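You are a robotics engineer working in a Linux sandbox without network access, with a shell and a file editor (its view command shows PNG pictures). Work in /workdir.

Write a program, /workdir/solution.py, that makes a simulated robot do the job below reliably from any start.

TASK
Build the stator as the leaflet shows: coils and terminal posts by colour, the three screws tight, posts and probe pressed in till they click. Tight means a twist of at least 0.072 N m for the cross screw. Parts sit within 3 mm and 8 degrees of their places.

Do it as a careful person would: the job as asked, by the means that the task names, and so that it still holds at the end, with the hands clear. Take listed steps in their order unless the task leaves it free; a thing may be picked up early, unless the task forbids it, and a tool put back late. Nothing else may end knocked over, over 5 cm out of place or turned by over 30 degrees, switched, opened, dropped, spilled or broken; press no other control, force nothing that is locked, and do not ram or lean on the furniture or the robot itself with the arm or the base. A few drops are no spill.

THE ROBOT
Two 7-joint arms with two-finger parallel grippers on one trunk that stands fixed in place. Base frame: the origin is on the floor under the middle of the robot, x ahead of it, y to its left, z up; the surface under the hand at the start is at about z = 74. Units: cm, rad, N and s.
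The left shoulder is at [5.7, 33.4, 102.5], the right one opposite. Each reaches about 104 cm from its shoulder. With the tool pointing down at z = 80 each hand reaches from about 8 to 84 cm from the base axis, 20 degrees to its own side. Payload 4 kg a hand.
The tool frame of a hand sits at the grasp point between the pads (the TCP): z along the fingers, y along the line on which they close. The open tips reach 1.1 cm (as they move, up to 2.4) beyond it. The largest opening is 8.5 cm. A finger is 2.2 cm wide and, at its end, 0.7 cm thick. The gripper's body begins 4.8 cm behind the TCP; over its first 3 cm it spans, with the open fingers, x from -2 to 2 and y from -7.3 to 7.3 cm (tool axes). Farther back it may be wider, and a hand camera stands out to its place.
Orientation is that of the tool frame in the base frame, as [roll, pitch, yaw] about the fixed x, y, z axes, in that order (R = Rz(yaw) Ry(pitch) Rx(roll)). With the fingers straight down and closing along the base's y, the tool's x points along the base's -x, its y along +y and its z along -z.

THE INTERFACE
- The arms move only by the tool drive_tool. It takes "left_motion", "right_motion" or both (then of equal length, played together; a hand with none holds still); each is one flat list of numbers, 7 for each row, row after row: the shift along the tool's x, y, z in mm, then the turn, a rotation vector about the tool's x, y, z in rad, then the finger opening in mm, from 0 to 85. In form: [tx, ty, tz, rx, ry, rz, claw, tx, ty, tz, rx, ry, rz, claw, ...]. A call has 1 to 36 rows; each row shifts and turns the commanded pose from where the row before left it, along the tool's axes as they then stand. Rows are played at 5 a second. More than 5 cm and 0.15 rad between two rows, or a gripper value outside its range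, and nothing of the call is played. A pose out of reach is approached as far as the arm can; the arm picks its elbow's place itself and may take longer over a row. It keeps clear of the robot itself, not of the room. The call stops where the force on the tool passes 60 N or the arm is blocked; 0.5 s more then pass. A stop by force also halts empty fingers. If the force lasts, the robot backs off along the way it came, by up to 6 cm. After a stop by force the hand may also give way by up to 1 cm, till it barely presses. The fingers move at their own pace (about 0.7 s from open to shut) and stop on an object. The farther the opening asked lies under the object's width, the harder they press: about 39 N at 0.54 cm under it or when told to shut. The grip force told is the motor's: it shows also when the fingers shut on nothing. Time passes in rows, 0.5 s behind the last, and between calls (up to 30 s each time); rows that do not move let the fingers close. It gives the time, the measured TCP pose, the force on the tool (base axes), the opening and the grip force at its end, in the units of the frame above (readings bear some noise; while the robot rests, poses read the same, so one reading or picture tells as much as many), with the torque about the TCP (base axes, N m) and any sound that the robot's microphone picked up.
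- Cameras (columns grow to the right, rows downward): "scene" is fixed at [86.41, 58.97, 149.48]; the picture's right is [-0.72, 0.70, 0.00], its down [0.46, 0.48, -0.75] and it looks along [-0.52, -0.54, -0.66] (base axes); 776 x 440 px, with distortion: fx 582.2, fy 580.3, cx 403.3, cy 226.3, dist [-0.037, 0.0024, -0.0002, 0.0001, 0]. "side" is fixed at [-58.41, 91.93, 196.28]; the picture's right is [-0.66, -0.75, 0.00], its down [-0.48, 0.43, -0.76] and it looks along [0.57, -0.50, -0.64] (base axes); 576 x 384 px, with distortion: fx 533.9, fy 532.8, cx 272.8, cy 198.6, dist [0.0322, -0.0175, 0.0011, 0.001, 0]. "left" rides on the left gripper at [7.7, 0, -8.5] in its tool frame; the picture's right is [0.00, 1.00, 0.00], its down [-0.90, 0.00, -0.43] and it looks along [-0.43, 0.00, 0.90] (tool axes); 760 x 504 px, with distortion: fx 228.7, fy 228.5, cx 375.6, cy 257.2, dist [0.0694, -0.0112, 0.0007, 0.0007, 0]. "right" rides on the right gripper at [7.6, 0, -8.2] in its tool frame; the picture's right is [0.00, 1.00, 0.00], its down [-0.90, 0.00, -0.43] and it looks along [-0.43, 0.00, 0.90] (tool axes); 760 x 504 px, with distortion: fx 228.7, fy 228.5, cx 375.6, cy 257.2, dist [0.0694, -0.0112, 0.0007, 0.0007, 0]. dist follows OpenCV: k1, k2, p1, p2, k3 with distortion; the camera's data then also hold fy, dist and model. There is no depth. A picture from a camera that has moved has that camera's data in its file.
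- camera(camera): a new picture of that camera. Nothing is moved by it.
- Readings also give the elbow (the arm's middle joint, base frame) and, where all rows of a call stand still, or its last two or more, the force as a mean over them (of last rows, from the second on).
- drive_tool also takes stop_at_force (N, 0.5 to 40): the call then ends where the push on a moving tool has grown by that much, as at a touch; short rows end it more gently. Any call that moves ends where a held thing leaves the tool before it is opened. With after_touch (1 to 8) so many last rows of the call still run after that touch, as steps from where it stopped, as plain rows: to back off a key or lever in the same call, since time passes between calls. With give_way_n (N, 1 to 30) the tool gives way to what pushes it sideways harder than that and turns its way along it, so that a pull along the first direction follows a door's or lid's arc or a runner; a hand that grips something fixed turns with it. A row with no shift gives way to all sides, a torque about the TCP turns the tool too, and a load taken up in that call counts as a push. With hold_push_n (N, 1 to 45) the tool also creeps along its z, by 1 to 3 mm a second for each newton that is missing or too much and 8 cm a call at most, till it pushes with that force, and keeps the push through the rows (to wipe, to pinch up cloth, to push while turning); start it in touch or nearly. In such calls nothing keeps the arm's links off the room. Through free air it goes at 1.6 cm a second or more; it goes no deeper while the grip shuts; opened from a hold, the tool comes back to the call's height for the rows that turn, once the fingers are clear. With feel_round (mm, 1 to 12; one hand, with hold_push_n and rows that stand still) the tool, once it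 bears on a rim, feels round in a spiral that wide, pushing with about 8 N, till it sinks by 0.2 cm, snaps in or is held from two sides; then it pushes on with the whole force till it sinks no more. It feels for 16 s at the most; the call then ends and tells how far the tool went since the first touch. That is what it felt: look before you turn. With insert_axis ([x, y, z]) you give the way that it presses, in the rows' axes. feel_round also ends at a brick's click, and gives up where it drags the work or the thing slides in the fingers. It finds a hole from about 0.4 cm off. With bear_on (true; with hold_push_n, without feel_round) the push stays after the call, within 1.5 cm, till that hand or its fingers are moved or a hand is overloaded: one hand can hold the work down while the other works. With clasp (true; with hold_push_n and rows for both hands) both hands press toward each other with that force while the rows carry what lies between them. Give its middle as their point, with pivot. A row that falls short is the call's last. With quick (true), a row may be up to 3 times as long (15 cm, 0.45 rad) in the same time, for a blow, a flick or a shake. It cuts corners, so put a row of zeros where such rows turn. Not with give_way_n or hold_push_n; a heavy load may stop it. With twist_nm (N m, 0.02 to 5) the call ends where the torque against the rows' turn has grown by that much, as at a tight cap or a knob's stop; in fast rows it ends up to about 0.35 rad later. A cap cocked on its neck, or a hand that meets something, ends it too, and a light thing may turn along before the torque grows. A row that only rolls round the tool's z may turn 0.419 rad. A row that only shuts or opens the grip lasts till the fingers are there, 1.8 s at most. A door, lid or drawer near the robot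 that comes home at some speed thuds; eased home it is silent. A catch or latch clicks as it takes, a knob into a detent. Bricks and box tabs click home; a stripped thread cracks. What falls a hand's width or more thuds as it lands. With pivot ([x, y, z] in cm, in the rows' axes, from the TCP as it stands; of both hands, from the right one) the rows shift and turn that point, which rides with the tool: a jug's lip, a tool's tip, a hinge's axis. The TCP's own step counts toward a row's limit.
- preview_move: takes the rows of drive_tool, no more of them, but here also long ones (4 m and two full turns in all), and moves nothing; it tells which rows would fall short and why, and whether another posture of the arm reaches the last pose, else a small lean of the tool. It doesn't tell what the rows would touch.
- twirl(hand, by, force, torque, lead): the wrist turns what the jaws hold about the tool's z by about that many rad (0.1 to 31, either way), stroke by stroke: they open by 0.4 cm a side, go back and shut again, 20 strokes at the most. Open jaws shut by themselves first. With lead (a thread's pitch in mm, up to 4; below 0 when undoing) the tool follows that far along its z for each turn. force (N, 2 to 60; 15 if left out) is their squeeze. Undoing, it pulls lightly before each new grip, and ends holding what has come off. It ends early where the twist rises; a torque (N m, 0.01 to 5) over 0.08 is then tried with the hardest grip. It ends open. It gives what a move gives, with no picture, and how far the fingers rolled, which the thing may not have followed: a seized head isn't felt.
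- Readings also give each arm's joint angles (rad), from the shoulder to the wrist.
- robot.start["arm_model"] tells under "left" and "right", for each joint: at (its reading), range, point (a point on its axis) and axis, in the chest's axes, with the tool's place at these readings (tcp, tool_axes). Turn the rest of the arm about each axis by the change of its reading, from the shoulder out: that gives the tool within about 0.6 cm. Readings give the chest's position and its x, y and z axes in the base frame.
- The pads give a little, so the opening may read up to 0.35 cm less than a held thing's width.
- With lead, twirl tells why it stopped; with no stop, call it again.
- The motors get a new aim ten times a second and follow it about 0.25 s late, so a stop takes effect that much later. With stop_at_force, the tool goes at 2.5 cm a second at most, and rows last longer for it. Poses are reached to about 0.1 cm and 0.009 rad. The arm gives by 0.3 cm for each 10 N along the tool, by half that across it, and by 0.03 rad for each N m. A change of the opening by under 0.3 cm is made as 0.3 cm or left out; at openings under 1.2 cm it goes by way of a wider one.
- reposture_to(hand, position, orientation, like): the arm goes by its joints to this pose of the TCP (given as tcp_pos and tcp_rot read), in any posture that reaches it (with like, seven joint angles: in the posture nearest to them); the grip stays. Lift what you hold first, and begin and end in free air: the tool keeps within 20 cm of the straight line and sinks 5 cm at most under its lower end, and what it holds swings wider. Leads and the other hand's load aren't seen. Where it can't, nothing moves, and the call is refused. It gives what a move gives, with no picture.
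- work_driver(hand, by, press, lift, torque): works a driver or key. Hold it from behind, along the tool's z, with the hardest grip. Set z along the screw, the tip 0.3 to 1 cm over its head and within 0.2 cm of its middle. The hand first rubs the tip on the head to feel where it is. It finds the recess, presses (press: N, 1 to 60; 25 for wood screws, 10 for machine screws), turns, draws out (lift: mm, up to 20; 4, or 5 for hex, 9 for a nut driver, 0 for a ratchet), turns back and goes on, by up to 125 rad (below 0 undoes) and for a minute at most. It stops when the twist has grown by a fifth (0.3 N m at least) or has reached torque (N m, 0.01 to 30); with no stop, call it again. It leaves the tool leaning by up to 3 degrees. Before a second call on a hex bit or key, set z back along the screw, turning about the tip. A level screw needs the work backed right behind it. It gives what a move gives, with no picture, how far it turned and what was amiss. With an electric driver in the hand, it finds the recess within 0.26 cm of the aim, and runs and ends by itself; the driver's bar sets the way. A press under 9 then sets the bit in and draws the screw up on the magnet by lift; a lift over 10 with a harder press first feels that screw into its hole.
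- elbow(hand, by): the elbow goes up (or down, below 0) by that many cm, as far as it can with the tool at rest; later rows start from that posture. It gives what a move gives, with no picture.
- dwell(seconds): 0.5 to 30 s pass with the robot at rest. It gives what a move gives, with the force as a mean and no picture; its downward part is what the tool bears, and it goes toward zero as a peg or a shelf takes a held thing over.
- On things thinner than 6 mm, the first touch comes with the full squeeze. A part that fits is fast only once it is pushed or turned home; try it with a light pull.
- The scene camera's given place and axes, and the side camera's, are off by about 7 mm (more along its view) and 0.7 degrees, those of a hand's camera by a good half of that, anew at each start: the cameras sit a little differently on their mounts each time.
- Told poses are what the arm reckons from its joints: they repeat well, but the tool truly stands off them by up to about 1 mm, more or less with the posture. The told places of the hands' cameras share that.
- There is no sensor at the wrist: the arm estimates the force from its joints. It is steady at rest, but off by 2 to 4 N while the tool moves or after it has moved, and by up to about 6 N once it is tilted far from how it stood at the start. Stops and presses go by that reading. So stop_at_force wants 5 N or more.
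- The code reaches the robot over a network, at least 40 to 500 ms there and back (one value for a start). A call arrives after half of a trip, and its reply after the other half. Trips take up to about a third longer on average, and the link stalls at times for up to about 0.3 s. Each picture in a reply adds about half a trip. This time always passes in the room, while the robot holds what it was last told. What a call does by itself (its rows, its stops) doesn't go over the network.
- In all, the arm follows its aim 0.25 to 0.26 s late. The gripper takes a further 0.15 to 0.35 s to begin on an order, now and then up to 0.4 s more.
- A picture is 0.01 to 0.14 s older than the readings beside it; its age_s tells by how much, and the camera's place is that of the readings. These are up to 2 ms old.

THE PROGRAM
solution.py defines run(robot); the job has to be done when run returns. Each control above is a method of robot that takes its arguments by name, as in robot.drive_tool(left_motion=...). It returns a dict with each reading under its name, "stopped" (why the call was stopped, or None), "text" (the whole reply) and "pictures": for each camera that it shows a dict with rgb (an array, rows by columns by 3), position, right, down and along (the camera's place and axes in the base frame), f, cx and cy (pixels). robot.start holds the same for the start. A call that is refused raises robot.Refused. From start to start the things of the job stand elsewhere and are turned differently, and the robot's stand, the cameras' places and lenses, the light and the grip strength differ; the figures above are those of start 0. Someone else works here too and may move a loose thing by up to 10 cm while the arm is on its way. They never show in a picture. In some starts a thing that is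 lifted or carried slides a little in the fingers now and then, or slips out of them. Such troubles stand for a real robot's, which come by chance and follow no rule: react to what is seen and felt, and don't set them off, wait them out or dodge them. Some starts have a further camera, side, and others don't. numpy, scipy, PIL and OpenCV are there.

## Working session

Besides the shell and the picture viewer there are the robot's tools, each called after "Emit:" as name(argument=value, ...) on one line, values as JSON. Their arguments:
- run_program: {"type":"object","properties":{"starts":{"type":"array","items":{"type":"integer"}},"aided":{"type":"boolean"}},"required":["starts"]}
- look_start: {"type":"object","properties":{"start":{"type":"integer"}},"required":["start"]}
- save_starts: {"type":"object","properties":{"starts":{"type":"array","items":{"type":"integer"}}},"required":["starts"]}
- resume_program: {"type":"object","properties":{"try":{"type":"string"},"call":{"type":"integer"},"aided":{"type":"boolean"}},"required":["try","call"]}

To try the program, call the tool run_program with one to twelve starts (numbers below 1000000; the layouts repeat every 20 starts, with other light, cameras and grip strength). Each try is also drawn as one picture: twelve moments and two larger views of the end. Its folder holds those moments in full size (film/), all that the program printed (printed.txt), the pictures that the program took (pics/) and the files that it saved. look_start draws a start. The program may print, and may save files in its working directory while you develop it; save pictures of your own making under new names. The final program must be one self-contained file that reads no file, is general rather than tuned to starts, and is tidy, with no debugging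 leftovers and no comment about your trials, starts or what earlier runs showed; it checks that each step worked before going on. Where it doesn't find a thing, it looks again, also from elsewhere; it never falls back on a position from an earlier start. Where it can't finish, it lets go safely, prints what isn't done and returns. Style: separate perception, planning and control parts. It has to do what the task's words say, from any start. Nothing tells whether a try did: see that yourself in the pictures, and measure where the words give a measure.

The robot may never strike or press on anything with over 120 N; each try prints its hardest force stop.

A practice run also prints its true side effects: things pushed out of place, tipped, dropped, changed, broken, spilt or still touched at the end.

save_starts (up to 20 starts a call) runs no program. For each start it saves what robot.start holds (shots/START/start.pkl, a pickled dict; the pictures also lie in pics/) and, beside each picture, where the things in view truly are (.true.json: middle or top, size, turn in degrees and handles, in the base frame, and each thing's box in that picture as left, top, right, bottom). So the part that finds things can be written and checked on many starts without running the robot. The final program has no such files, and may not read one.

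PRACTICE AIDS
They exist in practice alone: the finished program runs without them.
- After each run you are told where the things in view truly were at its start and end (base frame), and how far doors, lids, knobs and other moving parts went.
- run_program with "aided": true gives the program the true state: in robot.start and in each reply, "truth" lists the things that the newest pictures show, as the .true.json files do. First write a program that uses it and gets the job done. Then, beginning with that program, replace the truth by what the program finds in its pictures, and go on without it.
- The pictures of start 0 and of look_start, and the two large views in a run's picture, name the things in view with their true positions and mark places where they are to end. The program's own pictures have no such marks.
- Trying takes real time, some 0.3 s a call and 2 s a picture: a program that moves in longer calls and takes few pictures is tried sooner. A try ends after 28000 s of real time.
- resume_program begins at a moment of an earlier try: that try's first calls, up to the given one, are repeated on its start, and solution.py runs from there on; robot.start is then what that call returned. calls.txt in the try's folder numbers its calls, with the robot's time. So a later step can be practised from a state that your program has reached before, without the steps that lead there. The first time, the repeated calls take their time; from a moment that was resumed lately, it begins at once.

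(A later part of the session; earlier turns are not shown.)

```bash
cd /workdir; cat src/10_common.py src/50_job.py
```

```text
"""Builds the stator of the leaflet: six coils, the ring, three screws, three posts and the probe.

Units are cm, rad, N and s. Poses are 4 x 4 matrices, in the base frame unless said otherwise.
The file has five parts: geometry, perception, planning, control and the job.
"""
import contextlib
import copy
import itertools
import re
import warnings
from collections import Counter
from dataclasses import dataclass, replace
from functools import partial

import cv2
import numpy as np
from scipy.sparse.csgraph import dijkstra
from scipy.spatial.transform import Rotation

# ======================================================================================
# Geometry: poses, and the shapes of the hand and the parts
# ======================================================================================

UP = np.array([0.0, 0.0, 1.0])
DOWN = np.diag([-1.0, 1.0, -1.0])
rad = np.radians


def frame(axes=np.eye(3), origin=(0, 0, 0)):
    pose = np.eye(4)
    pose[:3, :3] = axes
    pose[:3, 3] = origin
    return pose


def shift(x=0.0, y=0.0, z=0.0):
    return frame(origin=(x, y, z))


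def turn(x=0.0, y=0.0, z=0.0):
    return frame(cv2.Rodrigues(np.array([x, y, z], float))[0])


def step(six):
    """The pose of a shift and a rotation vector."""
    return shift(*six[:3]) @ turn(*six[3:])


def upright(x, y, z, yaw=0.0):
    return shift(x, y, z) @ turn(z=yaw)


def raised(pose, height):
    return shift(z=height) @ pose


def about(pivot, motion):
    """A motion carried out around a point."""
    return shift(*pivot) @ motion @ shift(*-np.asarray(pivot))


def leaned(pose, pivot, toward, angle):
    """The pose tipped about a pivot, so that what is above the pivot comes nearer to a point."""
    return about(pivot, turn(*(angle * unit(np.cross(UP, toward - pivot))))) @ pose


def along(axis, origin, hint=UP):
    """A frame with its z along the axis and its x as near to the hint as can be."""
    z = unit(axis)
    if abs(z @ unit(hint)) > 0.999:
        hint = np.roll(hint, 1)
    y = unit(np.cross(z, hint))
    return frame(np.c_[np.cross(y, z), y, z], origin)


def inverse(pose):
    return frame(pose[:3, :3].T, -pose[:3, :3].T @ pose[:3, 3])


def apply(pose, points):
    return np.asarray(points, float) @ pose[:3, :3].T + pose[:3, 3]


def unit(vectors):
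    vectors = np.asarray(vectors, float)
    return vectors / np.maximum(np.linalg.norm(vectors, axis=-1, keepdims=True), 1e-9)


def polar(radius, angle, z=0.0):
    return np.stack(np.broadcast_arrays(radius * np.cos(angle), radius * np.sin(angle), z), -1)


def wrap(angle):
    return (angle + np.pi) % (2 * np.pi) - np.pi


def yaw_of(pose):
    return np.arctan2(pose[1, 0], pose[0, 0])


def distance(a, b):
    """Level distance between points."""
    return np.linalg.norm(np.asarray(a, float)[..., :2] - np.asarray(b, float)[..., :2], axis=-1)


def angle_between(a, b):
    return np.arccos(np.clip(unit(a) @ unit(b), -1, 1))


def rotation_between(a, b):
    """The rotation vector from pose a to pose b, in the axes of a."""
    return Rotation.from_matrix(a[:3, :3].T @ b[:3, :3]).as_rotvec()


def apart(a, b):
    """Distance and angle between two poses."""
    return np.linalg.norm(a[:3, 3] - b[:3, 3]), np.linalg.norm(rotation_between(a, b))


def between(a, b, count):
    """Evenly spaced poses after a, up to b."""
    rotation = rotation_between(a, b)
    return [shift(*(t * (b[:3, 3] - a[:3, 3]))) @ a @ turn(*(t * rotation))
            for t in np.arange(1, count + 1) / count]


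def solid(outline, low, high):
    """The planes (normal, offset) of an upright prism over a convex anticlockwise outline."""
    outline = np.asarray(outline, float)[:, :2]
    sides = np.roll(outline, -1, 0) - outline
    normals = unit(np.c_[sides[:, 1], -sides[:, 0], np.zeros(len(sides))])
    return np.c_[np.r_[normals, [-UP, UP]], np.r_[(normals[:, :2] * outline).sum(1), -low, high]]


def box(low, high):
    return solid([high[:2], (low[0], high[1]), low[:2], (high[0], low[1])], low[2], high[2])


def drum(centre, radius, low, high):
    return solid(centre + polar(1.02 * radius, np.arange(12) * np.pi / 6), low, high)


def placed(pose, solids):
    turned = [planes[:, :3] @ pose[:3, :3].T for planes in solids]
    return [np.c_[normals, planes[:, 3] + normals @ pose[:3, 3]] for normals, planes in zip(turned, solids)]


def place_balls(poses, balls):
    poses = np.reshape(poses, (-1, 4, 4))
    centres = balls[:, :3] @ poses[:, :3, :3].transpose(0, 2, 1) + poses[:, None, :3, 3]
    return np.concatenate([centres, np.broadcast_to(balls[:, 3:], centres.shape[:2] + (1,))], 2)


def room_from(solids, points):
    """About how far each point lies outside the nearest solid."""
    room = np.full(np.shape(points)[:-1], np.inf)
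    for planes in solids:
        room = np.minimum(room, (points @ planes[:, :3].T - planes[:, 3]).max(-1))
    return room


def crosses(solids, eye, points, slack=0.0):
    """Which lines from the eye to the points pass through a solid."""
    ways = np.asarray(points, float) - eye
    crossed = np.zeros(ways.shape[:-1], bool)
    for planes in solids:
        rates = ways @ planes[:, :3].T
        times = (planes[:, 3] + slack - planes[:, :3] @ eye) / np.where(np.abs(rates) < 1e-9, 1e-9, rates)
        entering = rates <= -1e-9
        crossed |= np.where(entering, times, 0).max(-1) < np.where(entering, 1, times).min(-1).clip(max=1)
    return crossed


PAD_HALF_WIDTH, PAD_THICKNESS, PAD_LENGTH, WIDEST = 1.1, 0.72, 3.75, 8.5


def fingertip(gap):
    """How far the tips reach beyond the TCP at an opening."""
    return 2.42 + 0.869 * (np.sqrt(5.715 ** 2 - (gap / 2 - 0.364) ** 2) - 5.703)


# The housing's frame lies on the bench under the stator's axis, with the probe's pillar on x.
# Seated coils share that axis; the seated ring shares the frame, lifted onto the pillars.
PLATE_HALF, PLATE_TOP, RIM_TOP, PILLAR_TOP = 7.3, 1.2, 3.86, 6.5
POCKETS = {"red": rad([0, 180]), "yellow": rad([60, 240]), "blue": rad([120, 300])}
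EARS, EAR_CIRCLE = rad([35, 145, 270]), 6.1
SOCKETS = {"blue": rad(90), "red": rad(210), "yellow": rad(330)}
SOCKET_CIRCLE, SOCKET_TOP = 4.4, 1.87
PROBE_HOLE = np.array([6.3, 0.0, 5.45])
RING_INNER, RING_OUTER, RING_TOP = 3.51, 5.21, 0.8
COIL_INNER, COIL_OUTER, COIL_TOP, PIN_CIRCLE, PIN_TOP = 2.04, 4.63, 5.17, 4.3, 6.2
COIL_MIDDLE = np.array([3.3, 0.0, 3.0])
# A coil's yoke and shoe: inner and outer radius, half angle, and the heights between which the caps lie.
YOKE = (3.89, COIL_OUTER, rad(26.6), (0, 0.55, 4.32, COIL_TOP))
SHOE = (COIL_INNER, 2.35, rad(24.5), (0, 0.6, 4.3, 4.95))
COIL_WIDTH, COIL_GRIP, COIL_SEAT = 2.77, 3.4, 1.3
RACK_LENGTH, RACK_WIDTH, RACK_TOP, RACK_FLOOR = 24.7, 3.4, 1.3, 0.4
RACK_HOLES = np.array([(3.6 * k, 0, RACK_TOP) for k in range(-3, 4)])
LEAFLET_WIDTH, LEAFLET_FOOT, LEAFLET_TOP = 42.0, np.array([-9.4, 0, 0]), np.array([5.4, 0, 26.5])
BENCH, BENCH_COLOUR = 74.0, (0.81, 1.0, 0.86)


@dataclass(frozen=True)
class Peg:
    """A turned part. Its frame has the origin at the tip and z towards the head.

    A section is (from, to, radius, material). Waist is where a hand grips it crosswise, and neck is
    how far the fingertips reach down when a hand takes it by the head. It lies with its middle
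    at a height above the bench, and tilted by lean.
    """
    name: str
    sections: tuple
    waist: float
    neck: float
    height: float = 0.7
    lean: float = 0.0

    @property
    def length(self):
        return self.sections[-1][1]

    @property
    def radius(self):
        return max(section[2] for section in self.sections)

    @property
    def middle(self):
        return np.array([0.0, 0.0, self.length / 2])

    def width(self, first, last):
        """The greatest diameter between two heights."""
        return 2 * max(radius for low, high, radius, _ in self.sections if low < last and high > first)


SCREW = Peg("screw", ((0, 1.6, 0.21, "steel"), (1.6, 2.0, 0.43, "steel")), -0.15, 1.3, 0.335, rad(9))
PROBE = Peg("probe", ((0, 2.4, 0.28, "steel"), (2.4, 3.0, 0.7, "steel"), (3.0, 5.4, 0.62, "green")), 1.05, 4.4)
POSTS = {colour: Peg(colour + " post", ((0, 0.9, 0.25, "brass"), (0.9, 2.5, 0.7, colour),
                                        (2.5, 2.75, 0.45, "brass"), (2.75, 3.4, 0.25, "brass")), -0.33, 1.35)
         for colour in SOCKETS}
DRIVER = Peg("screwdriver", ((0, 1.5, 0.27, "dark"), (1.5, 10.2, 0.27, "steel"), (10.2, 12.7, 1.33, "yellow"),
                             (12.7, 14.5, 1.36, "dark"), (14.5, 18.85, 1.62, "dark"), (18.85, 20.4, 1.68, "yellow")),
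             12.3, 13.8, 1.17, rad(3.3))


class Setback(Exception):
    """A step didn't work; it may be tried again."""


class Refusal(Setback):
    """The robot wouldn't make a move."""


class Missing(Setback):
    """A thing isn't anywhere to be seen."""


class Lost(Setback):
    """A thing has got away, from where it was last."""

    def __init__(self, thing):
        super().__init__(f"the {thing.kind.name} has got away")
        self.thing = thing


# ======================================================================================
# The job
# ======================================================================================

TRIES, PATIENCE = 8, 1500.0
PRESS_FORCES = (20, 28, 36, 45)
TIGHT, THREAD_TURN, THREAD_LENGTH = 0.15, 38.0, 0.5


def nudge(count):
    """Nothing at the first try, then small shifts to all sides."""
    return shift(*polar(0.13 * min(count, 1), 2.4 * count))


class Job:
    """The leaflet's steps. Each can be begun anew after a setback."""

    def __init__(self, robot):
        self.rig, self.scene = Rig(robot), Scene()
        self.mover = Mover(self.rig, self.scene)
        self.lookout = Lookout(self.mover)
        self.handler = Handler(self.lookout)
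        self.pegs, self.clicks_before, self.turned = {}, {}, Counter()

    def steps(self):
        steps = [("finding the parts", self.lookout.survey)]
        steps += [(f"{colour} coils", partial(self.fit_coils, colour)) for colour in POCKETS]
        steps.append(("ring", self.fit_ring))
        steps += [(f"screw {k}", partial(self.fit_screw, hole)) for k, hole in enumerate(SCREW_HOLES, 1)]
        steps += [(f"tightening screw {k}", partial(self.tighten, hole)) for k, hole in enumerate(SCREW_HOLES, 1)]
        steps.append(("laying the screwdriver down", self.lay_driver_down))
        steps += [(hole.kind.name, partial(self.fit_till_click, hole)) for hole in CLICK_HOLES]
        return steps + [("putting the screwdriver back", self.put_back_driver)]

    def attempt(self, name, work):
        """Tells whether a step gets done within its tries. Things are sought for as long as patience lasts."""
        self.lookout.deadline = self.rig.clock + PATIENCE
        for _ in range(TRIES):
            try:
                work()
                return True
            except Setback as setback:
                print(f"{name}: {setback}")
                note("SETBACK", name, setback)
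                self.recover(setback)
                if isinstance(setback, Missing):
                    break
        return False

    def recover(self, setback):
        """Empties the hands and looks at what may have changed."""
        lost = None
        for count in range(5):
            lost = setback.thing if isinstance(setback, Lost) else lost
            try:
                for arm in self.rig.arms:
                    if arm.load and count > 1:
                        lost = self.handler.shed(arm)
                self.handler.free_hands()
                if lost:
                    self.lookout.follow(lost)
                if self.scene.loose(HOUSING):
                    self.lookout.review_housing()
                return
            except Setback as another:
                note("SETBACK in recovery", another)
                setback = another

    def finish(self):
        """Lets go of what is still held, low over the bench if there's no better way, and clears the hands."""
        for arm in self.rig.arms:
            with contextlib.suppress(Setback):
                if arm.load:
                    self.handler.shed(arm)
        for arm in self.rig.arms:
            with contextlib.suppress(Setback):
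                self.mover.park(arm)

    # ---- Coils and ring ----

    def fit_coils(self, colour):
        seats = [upright(0, 0, COIL_SEAT, angle) for angle in POCKETS[colour]]
        while self.scene.wanted(COILS[colour]):
            free = [seat for seat in seats if not any(np.allclose(seat, part.pose) for part in self.scene.fitted)]
            self.set_in(COILS[colour], free, self.lower_coil)

    def fit_ring(self):
        if self.scene.wanted(RING):
            self.set_in(RING, [shift(z=PILLAR_TOP)], self.lower_ring)

    def bring(self, kind, seats):
        """Holds a part above one of its seats. One that has toppled or is out of the way is set up anew first."""
        for _ in range(8):
            things, housing = self.lookout.find(kind), self.scene.housing
            goals = [housing.pose @ seat for seat in seats]
            plan = self.handler.plan_transfer([thing for thing in things if thing.stands], goals, housing)
            if not plan:
                self.handler.restage(things)
            elif self.handler.pick(plan):
                self.mover.send(plan.arm, raised(plan.arm.tool_for(goals[plan.goal]), HOVER), plan.last)
                return plan
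        raise Setback(f"the {kind.name} couldn't be picked up")

    def set_in(self, kind, seats, lower):
        """Lowers a part into a seat and sees that it lies there, even if it fell; else it is lifted and tried again."""
        plan = self.bring(kind, seats)
        arm, seat = plan.arm, seats[plan.goal]
        for count in range(7):
            above = raised(arm.tool_for(self.scene.housing.pose @ seat), HOVER)
            with contextlib.suppress(Lost):
                self.lookout.check_housing(self.lookout.check_load(arm))
                if lower(arm, self.scene.housing.pose @ seat @ nudge(count)):
                    self.handler.let_go(arm, 0.5)
            if not arm.load:
                arm.rise(above[2, 3] - arm.pose[2, 3])
                found = self.lookout.check_seat(arm, kind, seat)
                self.scene.fitted.append(Thing(kind, seat))
                if found is None:
                    return
                grasp = replace(plan.grasp, opening=plan.grasp.width + 0.8)
                arm.grip(grasp.opening)
                self.mover.send(arm, raised(found @ grasp.tool, HOVER))
                if not self.handler.take(arm, Thing(kind, found), grasp):
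                    raise Setback(f"the {kind.name} sits badly and can't be gripped")
                self.scene.fitted.pop()
            arm.rise(above[2, 3] - arm.pose[2, 3])
        raise Setback(f"the {kind.name} won't go into its place")

    @staticmethod
    def lower_coil(arm, pose):
        """Tells whether it gets into its pocket. A fingertip may meet the next coil; then it falls the last bit."""
        entry, tool = arm.tool_for(pose @ shift(x=-0.1)), arm.tool_for(pose @ shift(x=0.03))
        arm.glide(raised(entry, HOVER - 1))
        arm.settle(raised(entry, HOVER - 1))
        arm.glide(raised(entry, 1.75), 0.5, stop_at_force=8)
        note("entered", (arm.pose - entry)[:3, 3], arm.force)
        if arm.pose[2, 3] - tool[2, 3] > 2.05:
            return False
        arm.glide(raised(tool, 1.7), 0.3, stop_at_force=8)
        arm.glide(raised(tool, -0.3), 0.3, stop_at_force=7)
        note("lowered", (arm.pose - tool)[:3, 3], arm.force)
        return True

    @staticmethod
    def lower_ring(arm, pose):
        """Tells whether it gets down over the coils' pins."""
        height = arm.touch(arm.tool_for(pose), 1.5, -0.3)
        note("lowered", (arm.pose - arm.tool_for(pose))[:3, 3], arm.force)
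        return height < 0.5

    # ---- Screws, posts and probe ----

    def insert(self, hole):
        """Stands a peg in its hole. One that slips away right above may have fallen in."""
        peg, holds = hole.kind.peg, []
        hover = max(hole.depth, peg.length - peg.neck) + 2
        for arm, lean in itertools.product(self.rig.arms, rad([0, 8, -8, 16, -16])):
            head = head_grasp(peg, lean)
            tools = [self.scene.seat(hole) @ grasp.tool for grasp in spun(head)]
            cost = head.cost + plan_stance(arm, self.mover.planner(arm), tools, head.width + 0.6, hover).cost
            holds += [(arm, replace(head, cost=cost))] if np.isfinite(cost) else []
        arm = self.handler.take_by_head(hole.kind, holds)
        tools = [self.scene.seat(hole) @ grasp.tool for grasp in spun(Grasp(inverse(arm.load.pose), 0, 0), 24)]
        stance = plan_stance(arm, self.mover.planner(arm), tools, arm.gap + 0.6, hover)
        self.clicks_before[hole] = self.rig.clicks
        try:
            self.mover.go_over(stance, hover)
            self.find_hole(arm, hole, hover)
            self.handler.let_go(arm, 0.6)
        except Lost as lost:
            if distance(lost.thing.middle, self.scene.seat(hole)[:3, 3]) > 4:
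                raise
        self.pegs[hole] = Thing(hole.kind, inverse(self.scene.housing.pose) @ self.scene.seat(hole))
        self.scene.fitted.append(self.pegs[hole])
        arm.rise(max(stance.tool[2, 3] + hover - arm.pose[2, 3], 0))

    def find_hole(self, arm, hole, hover):
        for count in range(4):
            self.lookout.check_housing(arm.look().behind(arm.held.solids))
            note_truth(self.rig, arm.held)
            seat = self.scene.seat(hole) @ nudge(count)
            tool = arm.tool_for(along(UP, seat[:3, 3], arm.held.pose[:3, 0]))
            if self.lower_peg(arm, tool, hole.depth):
                return
            arm.rise(tool[2, 3] + hover - arm.pose[2, 3])
        raise Setback(f"the {hole.kind.name} won't go into its hole")

    @staticmethod
    def lower_peg(arm, tool, depth):
        """Tells whether it comes to bear deep in its hole, at once or after feeling round."""
        height = arm.touch(tool, depth + 0.6, -0.8)
        note("inserted", (arm.pose - tool)[:3, 3], arm.force)
        if height < 0.27:
            return height > -0.7
        felt = arm.push(8, 3, feel_round=4)["stopped"] or ""
        height = arm.pose[2, 3] - tool[2, 3]
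        note("felt", (arm.pose - tool)[:3, 3], arm.force)
        return (-0.7 < height < depth - (0.15 if "held from two sides" in felt else 0.45)
                and distance(arm.pose[:3, 3], tool[:3, 3]) < 0.55)

    def finger_on(self, hole):
        """Sets shut fingertips on the head of a peg, which is first put into its hole. Gives the arm."""
        if hole not in self.pegs:
            self.insert(hole)
        top, proud = apply(self.scene.seat(hole), hole.kind.peg.length * UP), 0.15
        stance = self.mover.handiest(plan_poke(arm, self.mover.planner(arm), top + proud * UP, fingertip(0) * UP, 0,
                                               hole.depth + 2) for arm in self.rig.arms)
        self.mover.go_over(stance, hole.depth + 2)
        stance.arm.grip(0)
        height = stance.arm.touch(stance.tool, hole.depth + 0.3, -0.9) + proud
        note("head at", hole.kind.name, round(height, 2), stance.arm.force, round(stance.cost, 2))
        if height < -0.55:
            self.scene.fitted.remove(self.pegs.pop(hole))
            raise Lost(Thing(hole.kind, self.scene.seat(hole)))
        return stance.arm

    def fit_screw(self, hole):
        self.finger_on(hole).rise(3)

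    def fit_till_click(self, hole):
        arm = self.finger_on(hole)
        for force in PRESS_FORCES:
            if self.rig.clicks == self.clicks_before[hole]:
                arm.push(force, 12, give_way_n=2)
                note("pushed", force, arm.pose[:3, 3], arm.force)
        arm.rise(3)
        if self.rig.clicks == self.clicks_before[hole]:
            raise Setback(f"the {hole.kind.name} didn't click")

    # ---- The screwdriver ----

    def head_of(self, hole):
        """The top of a screw, as far as it has been driven."""
        sunk = THREAD_LENGTH * min(self.turned[hole] / THREAD_TURN, 1)
        return apply(self.scene.housing.pose, hole.tip + (PILLAR_TOP + SCREW.length - sunk) * UP)

    def take_driver(self, holes):
        """Gets the driver into the hand that can hold it most upright over some screws."""
        head, holds = head_grasp(DRIVER, 0), []
        for arm in self.rig.arms:
            cost = max(plan_poke(arm, self.mover.planner(arm), self.head_of(hole), inverse(head.tool)[:3, 3],
                                 head.width, 2.5).cost for hole in holes)
            holds += [(arm, replace(head, cost=cost))] if np.isfinite(cost) else []
        return self.handler.take_by_head(SCREWDRIVER, holds)

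    def gauge_driver(self, arm):
        """Finds the driver's tip over free bench, and sets the driver straight where it has tipped in the grip."""
        def costs(spots):
            return distance(spots, arm.pose[:3, 3]) + 18 * self.scene.risk(spots + DRIVER.length / 2 * UP)

        for spot in self.mover.over_bare_bench(arm, arm.load.pose[:3, 3], costs):
            for straighten in (False, True):
                if not self.find_tip(arm, spot, straighten):
                    break
                if abs(arm.load.pose[0, 3]) < 0.8:
                    return
        raise Setback("the screwdriver doesn't sit straight in the hand")

    @staticmethod
    def find_tip(arm, spot, straighten=False):
        """Finds the tip's depth by touch and its offset by sight. While it rests, the hand can move over it."""
        height = arm.touch(shift(*spot - arm.held.pose[:3, 3]) @ arm.pose, 1.5, -1.5)
        arm.load.pose = shift(z=height) @ arm.load.pose
        if straighten:
            goal = arm.pose @ shift(x=arm.load.pose[0, 3])
            arm.drive([arm.pose] * 2 + between(arm.pose, goal, 8) + [goal] * 2, hold_push_n=8)
            arm.load.pose = shift(z=arm.load.pose[2, 3]) @ frame(DOWN)
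        arm.rise(3)
        found = bit_in_view(arm.look(), arm.load.pose)
        note("bit", round(height, 2), round(found.share, 2), found.pose[:3, 3], arm.gap)
        if found.share > 0.65:
            arm.load.pose = found.pose
        return found.share > 0.65 and abs(height) < 1.3

    def set_driver_on(self, arm, hole):
        """Holds the driver's tip just over a screw's head. Tells whether the way there was free."""
        tip = arm.load.pose[:3, 3]
        stance = plan_poke(arm, self.mover.planner(arm), self.head_of(hole), tip, arm.gap, 2.5)
        self.mover.go_over(stance, 2.5)
        self.lookout.check_housing(arm.look().behind(arm.held.solids))
        tool = shift(*(self.head_of(hole) + 0.6 * UP - apply(stance.tool, tip))) @ stance.tool
        if arm.glide(tool, 1.0, stop_at_force=9)["stopped"]:
            arm.rise(2)
            return False
        arm.settle(tool)
        note("aim", arm.held.pose[:3, 3], "lean", round(np.degrees(angle_between(arm.pose[:3, 2], -UP)), 1), arm.joints)
        note_truth(self.rig, Thing(SCREWS, self.scene.seat(hole)))
        return True

    def drive_screw(self, arm, hole):
        """Tells whether the screw has twice in a row resisted the twist."""
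        resisted = 0
        for _ in range(8):
            reply = self.rig.call("work_driver", hand=arm.name, by=60, press=10, lift=4, torque=TIGHT)
            self.turned[hole] += reply.get("turned") or 0
            resisted = resisted + 1 if "twist" in (reply["stopped"] or "") else 0
            if resisted == 2 or reply["stopped"] and not resisted:
                break
        arm.rise(2)
        return resisted == 2

    def driver_hand(self):
        """The arm that holds the driver ready for work, or None."""
        return next((arm for arm in self.rig.arms if arm.load and arm.load.kind is SCREWDRIVER and arm.holds_head),
                    None)

    def tighten(self, hole):
        """A screw that resists before it has been run down is tried a second time, with the driver set on anew."""
        if not self.driver_hand():
            self.handler.free_hands()
            self.take_driver(SCREW_HOLES[SCREW_HOLES.index(hole):])
        arm, proofs = self.driver_hand(), 0
        for count in range(12):
            if count % 2 == 0:
                self.gauge_driver(arm)
            if self.set_driver_on(arm, hole) and self.drive_screw(arm, hole):
                proofs += 1
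                if proofs == 2 or self.turned[hole] > 0.6 * THREAD_TURN:
                    return
        raise Setback("the screw doesn't get tight")

    def lay_driver_down(self):
        if self.driver_hand():
            self.handler.put_down(self.handler.pass_back(self.driver_hand()), [self.handler.homes[SCREWDRIVER]])
        self.handler.free_hands()

    def put_back_driver(self):
        home = Thing(SCREWDRIVER, self.handler.homes[SCREWDRIVER])
        for _ in range(6):
            driver = self.lookout.find(SCREWDRIVER)[0]
            if not self.lookout.inspect(driver):
                continue
            angle = angle_between(driver.pose[:3, 2], home.pose[:3, 2])
            note("driver home", round(distance(driver.middle, home.middle), 2), round(angle, 2))
            if distance(driver.middle, home.middle) < 3.5 and angle < 0.35:
                return
            if not self.handler.move(driver, [home.pose]):
                self.handler.restage([driver])
        raise Setback("the screwdriver isn't back in its place")


def run(robot):
    job = Job(robot)
    steps = job.steps()
    steps = restore(job, steps)
    while steps and job.attempt(*steps[0]):
        steps.pop(0)
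        checkpoint(job, steps)
    job.finish()
    print("Not done: " + ", ".join(name for name, _ in steps) if steps else "The stator is built.")
```

```bash
cd /workdir; cat src/44_handler.py src/42_lookout.py
```

```text
class Handler:
    """Takes things up, passes them from hand to hand and sets them down."""

    def __init__(self, lookout):
        self.lookout, self.mover, self.rig, self.scene = lookout, lookout.mover, lookout.rig, lookout.scene
        self.homes, self.meeting = {}, None

    def plan_transfer(self, things, goals, into=None):
        """The best way to bring one of some things to one of some goals, by either arm, or None."""
        plans = []
        for arm, thing in itertools.product(self.rig.arms, things):
            planner, shoulder = self.mover.planner(arm, thing), arm.kinematics.shoulder
            picks = (plan_picks(arm, planner, thing, any_grasps(thing, shoulder))
                     or plan_picks(arm, planner, thing, end_grasps(thing, shoulder)))
            plans.append(plan_placing(picks[:12], self.mover.planner(arm, into or thing), goals))
        return self.mover.handiest(plans)

    def spare_poses(self, thing, rest):
        """Poses for a thing on free bench, where both arms reach well and have room."""
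        spots = self.scene.free_spots(4)
        reach = np.max([distance(spots, arm.kinematics.shoulder) for arm in self.rig.arms], 0)
        costs = (3 * ramp(np.abs(reach - 52), 6, 30) + ramp(room_from(self.scene.solids(), spots + 4 * UP), 14, 3)
                 + 0.5 * self.scene.risk(spots + HOVER * UP) + 0.01 * distance(spots, thing.middle))
        poses = np.array([upright(*spot, yaw) @ rest for spot in spots[np.argsort(costs)[::3]]
                          for yaw in np.arange(6) * np.pi / 3])
        return poses[self.scene.has_room(thing.kind, poses)][:30]

    def pick(self, plan):
        """Takes a thing up. Gives False, with the hand empty, if it isn't as planned or isn't gripped."""
        arm, thing, grasp = plan.arm, plan.thing, plan.grasp
        planned = thing.pose @ grasp.tool
        arm.grip(grasp.opening)
        self.mover.send(arm, raised(planned, HOVER), plan.first)
        if not self.lookout.confirm(arm.look(), thing):
            note("NOT THERE", thing.kind.name, thing.middle)
            return False
        if grasp.lengthwise and apart(planned, thing.pose @ grasp.tool)[1] > np.pi / 2:
            thing.pose = about(thing.middle, turn(z=np.pi)) @ thing.pose
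        tool = thing.pose @ grasp.tool
        length, angle = apart(planned, tool)
        note("pick", thing.kind.name, arm.name, thing.middle, round(thing.score, 2), np.round([length, angle, grasp.width, grasp.cost], 2), len(thing.tried))
        as_planned = length < 2 and angle < 0.3 and plan_picks(arm, self.mover.planner(arm, thing), thing, [grasp])
        thing.tried += (tool,)
        if not as_planned:
            return False
        self.homes.setdefault(thing.kind, thing.pose)
        if not self.take(arm, thing, grasp):
            return False
        self.scene.things.remove(thing)
        arm.rise(CARRY)
        return True

    def take(self, arm, thing, grasp):
        """Goes down to a thing from above it and grips it, or else goes up again. Tells which."""
        tool = thing.pose @ grasp.tool
        arm.glide(raised(tool, HOVER - 1))
        if grasp.low:
            arm.glide(tool @ shift(z=-4.5), 1.5)
            height = arm.touch(tool, 0.8, -0.7, -tool[:3, 2])
            if grasp.sidle and height < 0.35:
                way = unit(tool[:3, 0] * [1, 1, 0]) * np.sign(apply(inverse(grasp.tool), thing.kind.middle)[0])
                arm.glide(shift(*grasp.sidle * way) @ arm.pose, 0.1, stop_at_force=6)
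        else:
            if not arm.glide(tool, 1.0, stop_at_force=9)["stopped"]:
                arm.settle(tool)
            height = arm.pose[2, 3] - tool[2, 3]
        offset = (inverse(tool) @ arm.pose)[:3, 3] * [1, 0, not grasp.low]
        gripped = height < 0.35 and arm.close_on(grasp)
        note("gripped", gripped, round(height, 2), arm.gap, arm.force)
        if not gripped:
            arm.grip(grasp.opening)
            arm.glide(tool @ shift(z=-4.5), 1.5)
            arm.glide(raised(tool, HOVER))
            return False
        arm.load = Thing(thing.kind, shift(*-offset) @ inverse(grasp.tool))
        return True

    @staticmethod
    def let_go(arm, play):
        arm.load = None
        arm.grip(arm.gap + play)

    def put_down(self, arm, poses):
        """Sets the load down on the bench in the best of some poses. Tells whether any is in reach."""
        tools = [arm.tool_for(pose) for pose in poses]
        stance = tools and plan_stance(arm, self.mover.planner(arm), tools, arm.gap + 1, CARRY)
        if not stance or not np.isfinite(stance.cost):
            return False
        self.mover.go_over(stance, CARRY)
        height = arm.touch(stance.tool, 1.2, -0.6)
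        note("put down", round(height, 2), arm.held.middle)
        if height > 2.2:
            arm.rise(HOVER - height)
            raise Setback(f"something is in the way of the {arm.load.kind.name}")
        thing, by_head = Thing(arm.load.kind, stance.tool @ arm.load.pose, views=4), arm.holds_head
        self.let_go(arm, 1.1)
        arm.glide(arm.pose @ shift(z=-3), 1.5)
        arm.glide(raised(stance.tool, HOVER))
        if by_head or height > 0.9:
            self.lookout.follow(thing)
        else:
            self.scene.things.append(thing)
        return True

    def set_aside(self, arm):
        """Lays the load down on free bench."""
        if arm.load.kind is SCREWDRIVER and arm.holds_head:
            arm = self.pass_back(arm)
        for rest in restings(arm.load.kind, arm.holds_head):
            if self.put_down(arm, self.spare_poses(arm.held, rest)):
                return
        raise Setback(f"there is no room for the {arm.load.kind.name}")

    def shed(self, arm):
        """Lowers the load as it is held, if possible over free bench, and lets go. Gives the thing."""
        spots = self.scene.free_spots(5)
        with contextlib.suppress(Refusal):
            self.mover.skim(arm, spots[np.argsort(distance(spots, arm.held.middle))[:60:5]])
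        arm.glide(raised(arm.pose, self.scene.bench - arm.pose[2, 3]), 0.5, stop_at_force=6)
        thing = arm.held
        self.let_go(arm, 1.5)
        arm.rise(HOVER)
        return thing

    def move(self, thing, poses):
        """Tries to move a thing to one of some poses on the bench. Tells whether a way for that is known."""
        plan = self.plan_transfer([thing], poses)
        if plan and self.pick(plan) and not self.put_down(plan.arm, [poses[plan.goal]]):
            self.set_aside(plan.arm)
        return plan is not None

    def restage(self, things):
        """Moves one of some things to where both hands can get at it, standing a coil up if that can be done."""
        def moved(thing):
            rests = restings(thing.kind, thing.kind.peg and thing.stands)
            return any(self.move(thing, self.spare_poses(thing, rest)) for rest in rests)

        if not any(moved(thing) for thing in things):
            thing = things[self.lookout.inspections % len(things)]
            if self.lookout.inspect(thing) and not moved(thing):
                thing.tried = ()
                if not (thing.kind.peg and thing.stands):
                    self.drag(thing)

    def drag(self, thing):
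        """Draws a thing that can't be gripped where it lies into the open, with shut fingertips on top of it."""
        balls = place_balls(thing.pose, thing.kind.balls)[0]
        tops = balls[:, :3] + balls[:, 3:] * UP
        top, others = tops[tops[:, 2] > tops[:, 2].max() - 0.1].mean(0), self.scene.solids(thing)
        ways = circle(3.0, 36, 0)
        room = sum(np.minimum(room_from(others, balls[:, :3] + part * ways[:, None]).min(1), 5) for part in (0.4, 1))
        way = ways[np.argmax(room - 0.3 * self.scene.risk(top + ways) - 0.02 * np.linalg.norm(top + ways, axis=1))]
        stances = (self.mover.handiest(plan_poke(arm, self.mover.planner(arm, thing), top + part * way,
                                                 fingertip(0) * UP, 0, 4, np.arctan2(way[1], way[0]))
                                       for arm in self.rig.arms) for part in (0, 0.15, 0.25))
        stance = next(filter(None, stances), None)
        self.mover.go_over(stance, 4)
        arm = stance.arm
        arm.grip(0)
        height = arm.touch(stance.tool, 1.5, self.scene.bench - top[2] - 0.3)
        if top[2] + height < self.scene.bench + 0.25:
            self.scene.marks.append(replace(thing))
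        else:
            arm.glide(shift(*way - 0.1 * UP) @ arm.pose, 1.0)
        note("dragged", thing.kind.name, thing.middle, round(height, 2), way, arm.pose[:3, 3] - stance.tool[:3, 3], arm.force)
        arm.rise(HOVER)
        self.lookout.inspect(thing)

    def free_hands(self):
        """Draws the hands up out of whatever they were at, and empties them."""
        for arm in self.rig.arms:
            if arm.pose[2, 2] < -0.5 and arm.pose[2, 3] < 103:
                arm.rise(4)
        for arm in self.rig.arms:
            if arm.load:
                self.set_aside(arm)

    def take_by_head(self, kind, holds):
        """Gets a peg into a hand by one of some (arm, head grasp), and gives that arm.

        A lying peg is stood up by the other hand; one that lies awkwardly is first laid elsewhere.
        """
        if not holds:
            raise Setback(f"no hand reaches the place for the {kind.name}")
        bearable = min(head.cost for _, head in holds) + 3
        for _ in range(8):
            things = self.lookout.find(kind)
            options = [(pick, head) for thing in things for arm, head in holds
                       for pick in self.plan_first_grip(thing, arm, head)[:1]]
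            plan, head = min(options, key=lambda option: option[0].cost, default=(None, None))
            if not plan or plan.cost > bearable:
                self.restage(things)
                bearable = np.inf
            elif self.pick(plan):
                return plan.arm if plan.thing.stands else self.pass_on(plan.arm, head)
        raise Setback(f"the {kind.name} couldn't be picked up")

    def plan_first_grip(self, thing, arm, head):
        """The picks by which a peg can come into a head grasp of an arm."""
        if thing.stands:
            return plan_picks(arm, self.mover.planner(arm, thing), thing, spun(head))
        grasps = [replace(grasp, cost=grasp.cost + head.cost)
                  for grasp in waist_grasps(thing, arm.other.kinematics.shoulder)]
        return plan_picks(arm.other, self.mover.planner(arm.other, thing), thing, grasps)

    def meeting_spots(self):
        """Places in the air, each with its risk."""
        spots = np.array([(x, y, self.scene.bench + z) for x in (36, 44, 51, 58, 64) for y in (-22, -11, 0, 11, 22)
                          for z in (9, 13.5, 16.5, 21)])
        return np.c_[spots, self.scene.risk(spots)]

    def pass_on(self, giver, head):
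        """Stands a peg up and lets the other hand take it by the head. Gives that arm."""
        taker, kind = giver.other, giver.load.kind
        waist = Grasp(inverse(giver.load.pose), giver.gap, giver.gap + 1.4, slack=0.1)
        meeting = self.meeting = plan_meeting(giver, self.mover.planner(giver), taker, self.mover.planner(taker),
                                              kind, waist, head, self.meeting_spots())
        if not meeting:
            raise Setback("the hands find no place to meet")
        self.mover.go_over(meeting.level, 0)
        taker.grip(head.opening)
        self.mover.travel(taker, raised(meeting.above.tool, HOVER), meeting.above.posture)
        self.hand_over(giver, taker, head, giver.held.pose @ inverse(meeting.pose) @ meeting.above.tool)
        return taker

    def pass_back(self, giver):
        """Undoes the last handover, though the peg may have slid since. Gives the arm that then holds it."""
        taker, meeting = giver.other, self.meeting
        tool = giver.tool_for(meeting.pose)
        tool = raised(tool, max(meeting.above.tool[2, 3] - tool[2, 3], 0))
        self.mover.send(giver, tool, meeting.above.posture)
        giver.settle(tool)
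        taker.grip(meeting.waist.opening)
        waiting = meeting.level.tool @ shift(z=-BACK_OFF)
        self.mover.travel(taker, waiting, taker.kinematics.solve(waiting, meeting.level.posture)[0][0])
        self.hand_over(giver, taker, meeting.waist, meeting.level.tool)
        return taker

    def hand_over(self, giver, taker, grasp, tool):
        """The taker, which waits short of a tool pose, goes there and takes the giver's load by a grasp."""
        waiting = taker.pose
        taker.glide(tool @ shift(z=-BACK_OFF), 1.5)
        met = taker.glide(tool, 0.6, stop_at_force=7)["stopped"]
        if not met:
            taker.settle(tool)
        pose = inverse(taker.pose) @ giver.held.pose
        if apart(taker.pose, tool)[0] > 0.35 or not taker.close_on(grasp):
            note("HANDOVER FAILED", met, taker.gap)
            taker.grip(grasp.opening)
            taker.glide(waiting, 1.5)
            raise Setback("the handover failed")
        note("taker gap", taker.gap, bool(met), taker.force, giver.force)
        pose[1, 3] = 0
        back_off = HOVER if giver.holds_head else BACK_OFF
        taker.load = Thing(giver.load.kind, pose)
        self.let_go(giver, 1.2)
        giver.glide(giver.pose @ shift(z=-back_off), 1.5)


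SURVEY = ((38, 12), (62, 12), (62, 42), (36, 45))


class Lookout:
    """Takes the hands' cameras to where things can be seen."""

    def __init__(self, mover):
        self.mover, self.rig, self.scene = mover, mover.rig, mover.scene
        self.hint, self.visits, self.inspections, self.deadline = None, Counter(), 0, np.inf

    def survey(self):
        """Looks over the bench with both hands' cameras and calibrates them."""
        views = []
        for arm in self.rig.arms:
            arm.glide(raised(arm.pose, max(105 - arm.pose[2, 3], 0)), claw=2.0)
        for arm, side in zip(self.rig.arms, (1, -1)):
            for x, y in SURVEY:
                self.mover.send(arm, shift(x, side * y, 105) @ frame(DOWN))
                views.append(arm.look())
            calibrate_colours(views[-4:])
            calibrate_by_pads(views[-4::2])
        self.scene.things.clear()
        self.scene.find_leaflet(views)
        self.scene.take_in(views, BIG_TO_SMALL)
        housing, levels = self.find(HOUSING)[0], []
        for arm in self.rig.arms[::-1]:
            levels.append(self.feel_bench(arm))
            stances = viewpoints(arm, self.mover.planner(arm), housing.middle + 4 * UP, 12)
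            close = [self.view_from(stance) for stance in views_all_round(stances, arm.joints[6])]
            housing.pose = calibrate_by_housing(close, raised(housing.pose, levels[-1] - housing.pose[2, 3]))
            note("calibrated", arm.name, arm.mount.error, housing.pose[:3, 3], np.degrees(yaw_of(housing.pose)), len(close))
        self.scene.bench, self.scene.surveyed = np.mean(levels), True
        self.scene.find_leaflet(views)

    def feel_bench(self, arm):
        """The height at which an arm's fingertips meet the bench."""
        tip, housing = fingertip(arm.gap) * UP, self.scene.housing.middle
        for spot in self.mover.over_bare_bench(arm, tip, lambda spots: distance(spots, housing)
                                               + 0.3 * distance(spots, arm.kinematics.shoulder)):
            height = arm.touch(shift(*spot - apply(arm.pose, tip)) @ arm.pose, 1.0, -1.2)
            note("bench", arm.name, spot, round(height, 2), arm.gap)
            arm.rise(HOVER)
            if abs(height) < 0.7:
                return spot[2] + height
        raise Setback("the bench can't be felt")

    def view_from(self, stance):
        self.mover.go_over(stance, 0)
        return stance.arm.look()

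    def look_at(self, target, depth, side=None):
        """A view down on a point, if possible from one of three sides, else from the handiest."""
        stances = [replace(stance, cost=stance.cost + 10 * (side not in (None, k // 4))) for arm in self.rig.arms
                   for k, stance in enumerate(viewpoints(arm, self.mover.planner(arm), target, depth))]
        return self.view_from(self.mover.handiest(stances))

    def search(self, kind, looks, enough):
        """Looks about the bench, beginning near the hint, until there is enough of a kind."""
        spots = grid(np.arange(26, 90, 14), np.arange(-70, 71, 14), self.scene.bench)
        spots = spots[self.scene.on_bench(spots, 6) > 0.3]
        hint = spots.mean(0) if self.hint is None else self.hint
        for _ in range(looks):
            if enough():
                return
            spot = min(spots, key=lambda spot: distance(spot, hint) + 45 * self.visits[tuple(spot)])
            self.visits[tuple(spot)] += 1
            try:
                view = self.look_at(spot, 18, sum(self.visits.values()) % 3)
            except Setback:
                continue
            self.scene.take_in([view], [kind, *self.scene.missing()])
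            note("searched", kind.name, spot, [(t.middle, round(t.score, 2)) for t in self.scene.loose(kind)])

    def find(self, kind):
        """The things of a kind that lie about; at least one."""
        self.search(kind, 80, lambda: self.scene.loose(kind) or self.rig.clock > self.deadline)
        if not self.scene.loose(kind) or self.rig.clock > self.deadline:
            raise Missing(f"no {kind.name} is to be had")
        return self.scene.loose(kind)

    def follow(self, thing):
        """Looks for a thing that has got away."""
        self.hint, self.visits = thing.middle, Counter()
        others = self.scene.loose(thing.kind)[:self.scene.wanted(thing.kind) - 1]
        self.scene.things = [other for other in self.scene.things if other.kind is not thing.kind] + others
        self.search(thing.kind, 8, lambda: thing.kind not in self.scene.missing())

    def confirm(self, view, thing):
        """Finds a thing again in a close view, or else notes where it was expected. Missing things may be there too."""
        found = self.scene.check(view, thing)
        self.scene.take_in([view], self.scene.missing())
        if not found:
            self.hint = thing.middle
        return found

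    def inspect(self, thing):
        """Takes a close look at a thing, from another side each time. Tells whether it is there."""
        self.inspections += 1
        return self.confirm(self.look_at(thing.middle, 12, self.inspections % 3), thing)

    def review_housing(self):
        """Looks at the housing from above, once more if it has been moved."""
        for depth in (16, 12):
            if not self.scene.check_housing(self.look_at(self.scene.housing.middle + 4 * UP, depth)):
                break

    def check_load(self, arm):
        """Sees how a coil or the ring sits in the fingers, and gives the view past it."""
        view, kind = arm.look(), arm.load.kind
        found = in_fingers(view, kind, arm.load.pose)
        note("in hand", kind.name, round(found.share, 2), apply(found.pose, kind.middle) - arm.load.middle, rotation_between(arm.load.pose, found.pose) * 57.3)
        if found.share < 0.35:
            raise Setback(f"the {kind.name} sits badly in the fingers")
        arm.load.pose = found.pose
        note_truth(self.rig, arm.held)
        return view.behind(arm.held.solids)

    def check_housing(self, view):
        old = self.scene.housing.pose
        if self.scene.check_housing(view):
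            raise Setback("the housing has been moved")
        note("housing", (self.scene.housing.pose - old)[:3, 3], self.scene.ring and self.scene.ring.pose[:2, 3])

    def check_seat(self, arm, kind, seat):
        """Looks at a part just let go at its seat. Gives None if it lies there, else the pose that it has."""
        for side in (None, 0, 1, 2):
            try:
                view = arm.look() if side is None else self.look_at(self.scene.housing.middle + 5 * UP, 10, side)
            except Setback:
                continue
            self.scene.check_housing(view.behind(placed(self.scene.housing.pose @ seat, kind.solids)))
            pose = self.scene.housing.pose @ seat
            found = in_seat(view, kind, pose)
            off = inverse(pose) @ found.pose
            note("seated", round(found.share, 2), apply(off, kind.middle) - kind.middle, rotation_between(pose, found.pose) * 57.3)
            note_truth(self.rig, Thing(kind, pose))
            if found.share > 0.5:
                height, tilt = apply(off, kind.middle)[2] - kind.middle[2], angle_between(off[:3, 2], UP)
                slack = 1 if kind is RING else 2
                return None if height < 0.45 * slack and tilt < 0.06 * slack else found.pose
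        raise Lost(Thing(kind, self.scene.housing.pose @ seat))
```

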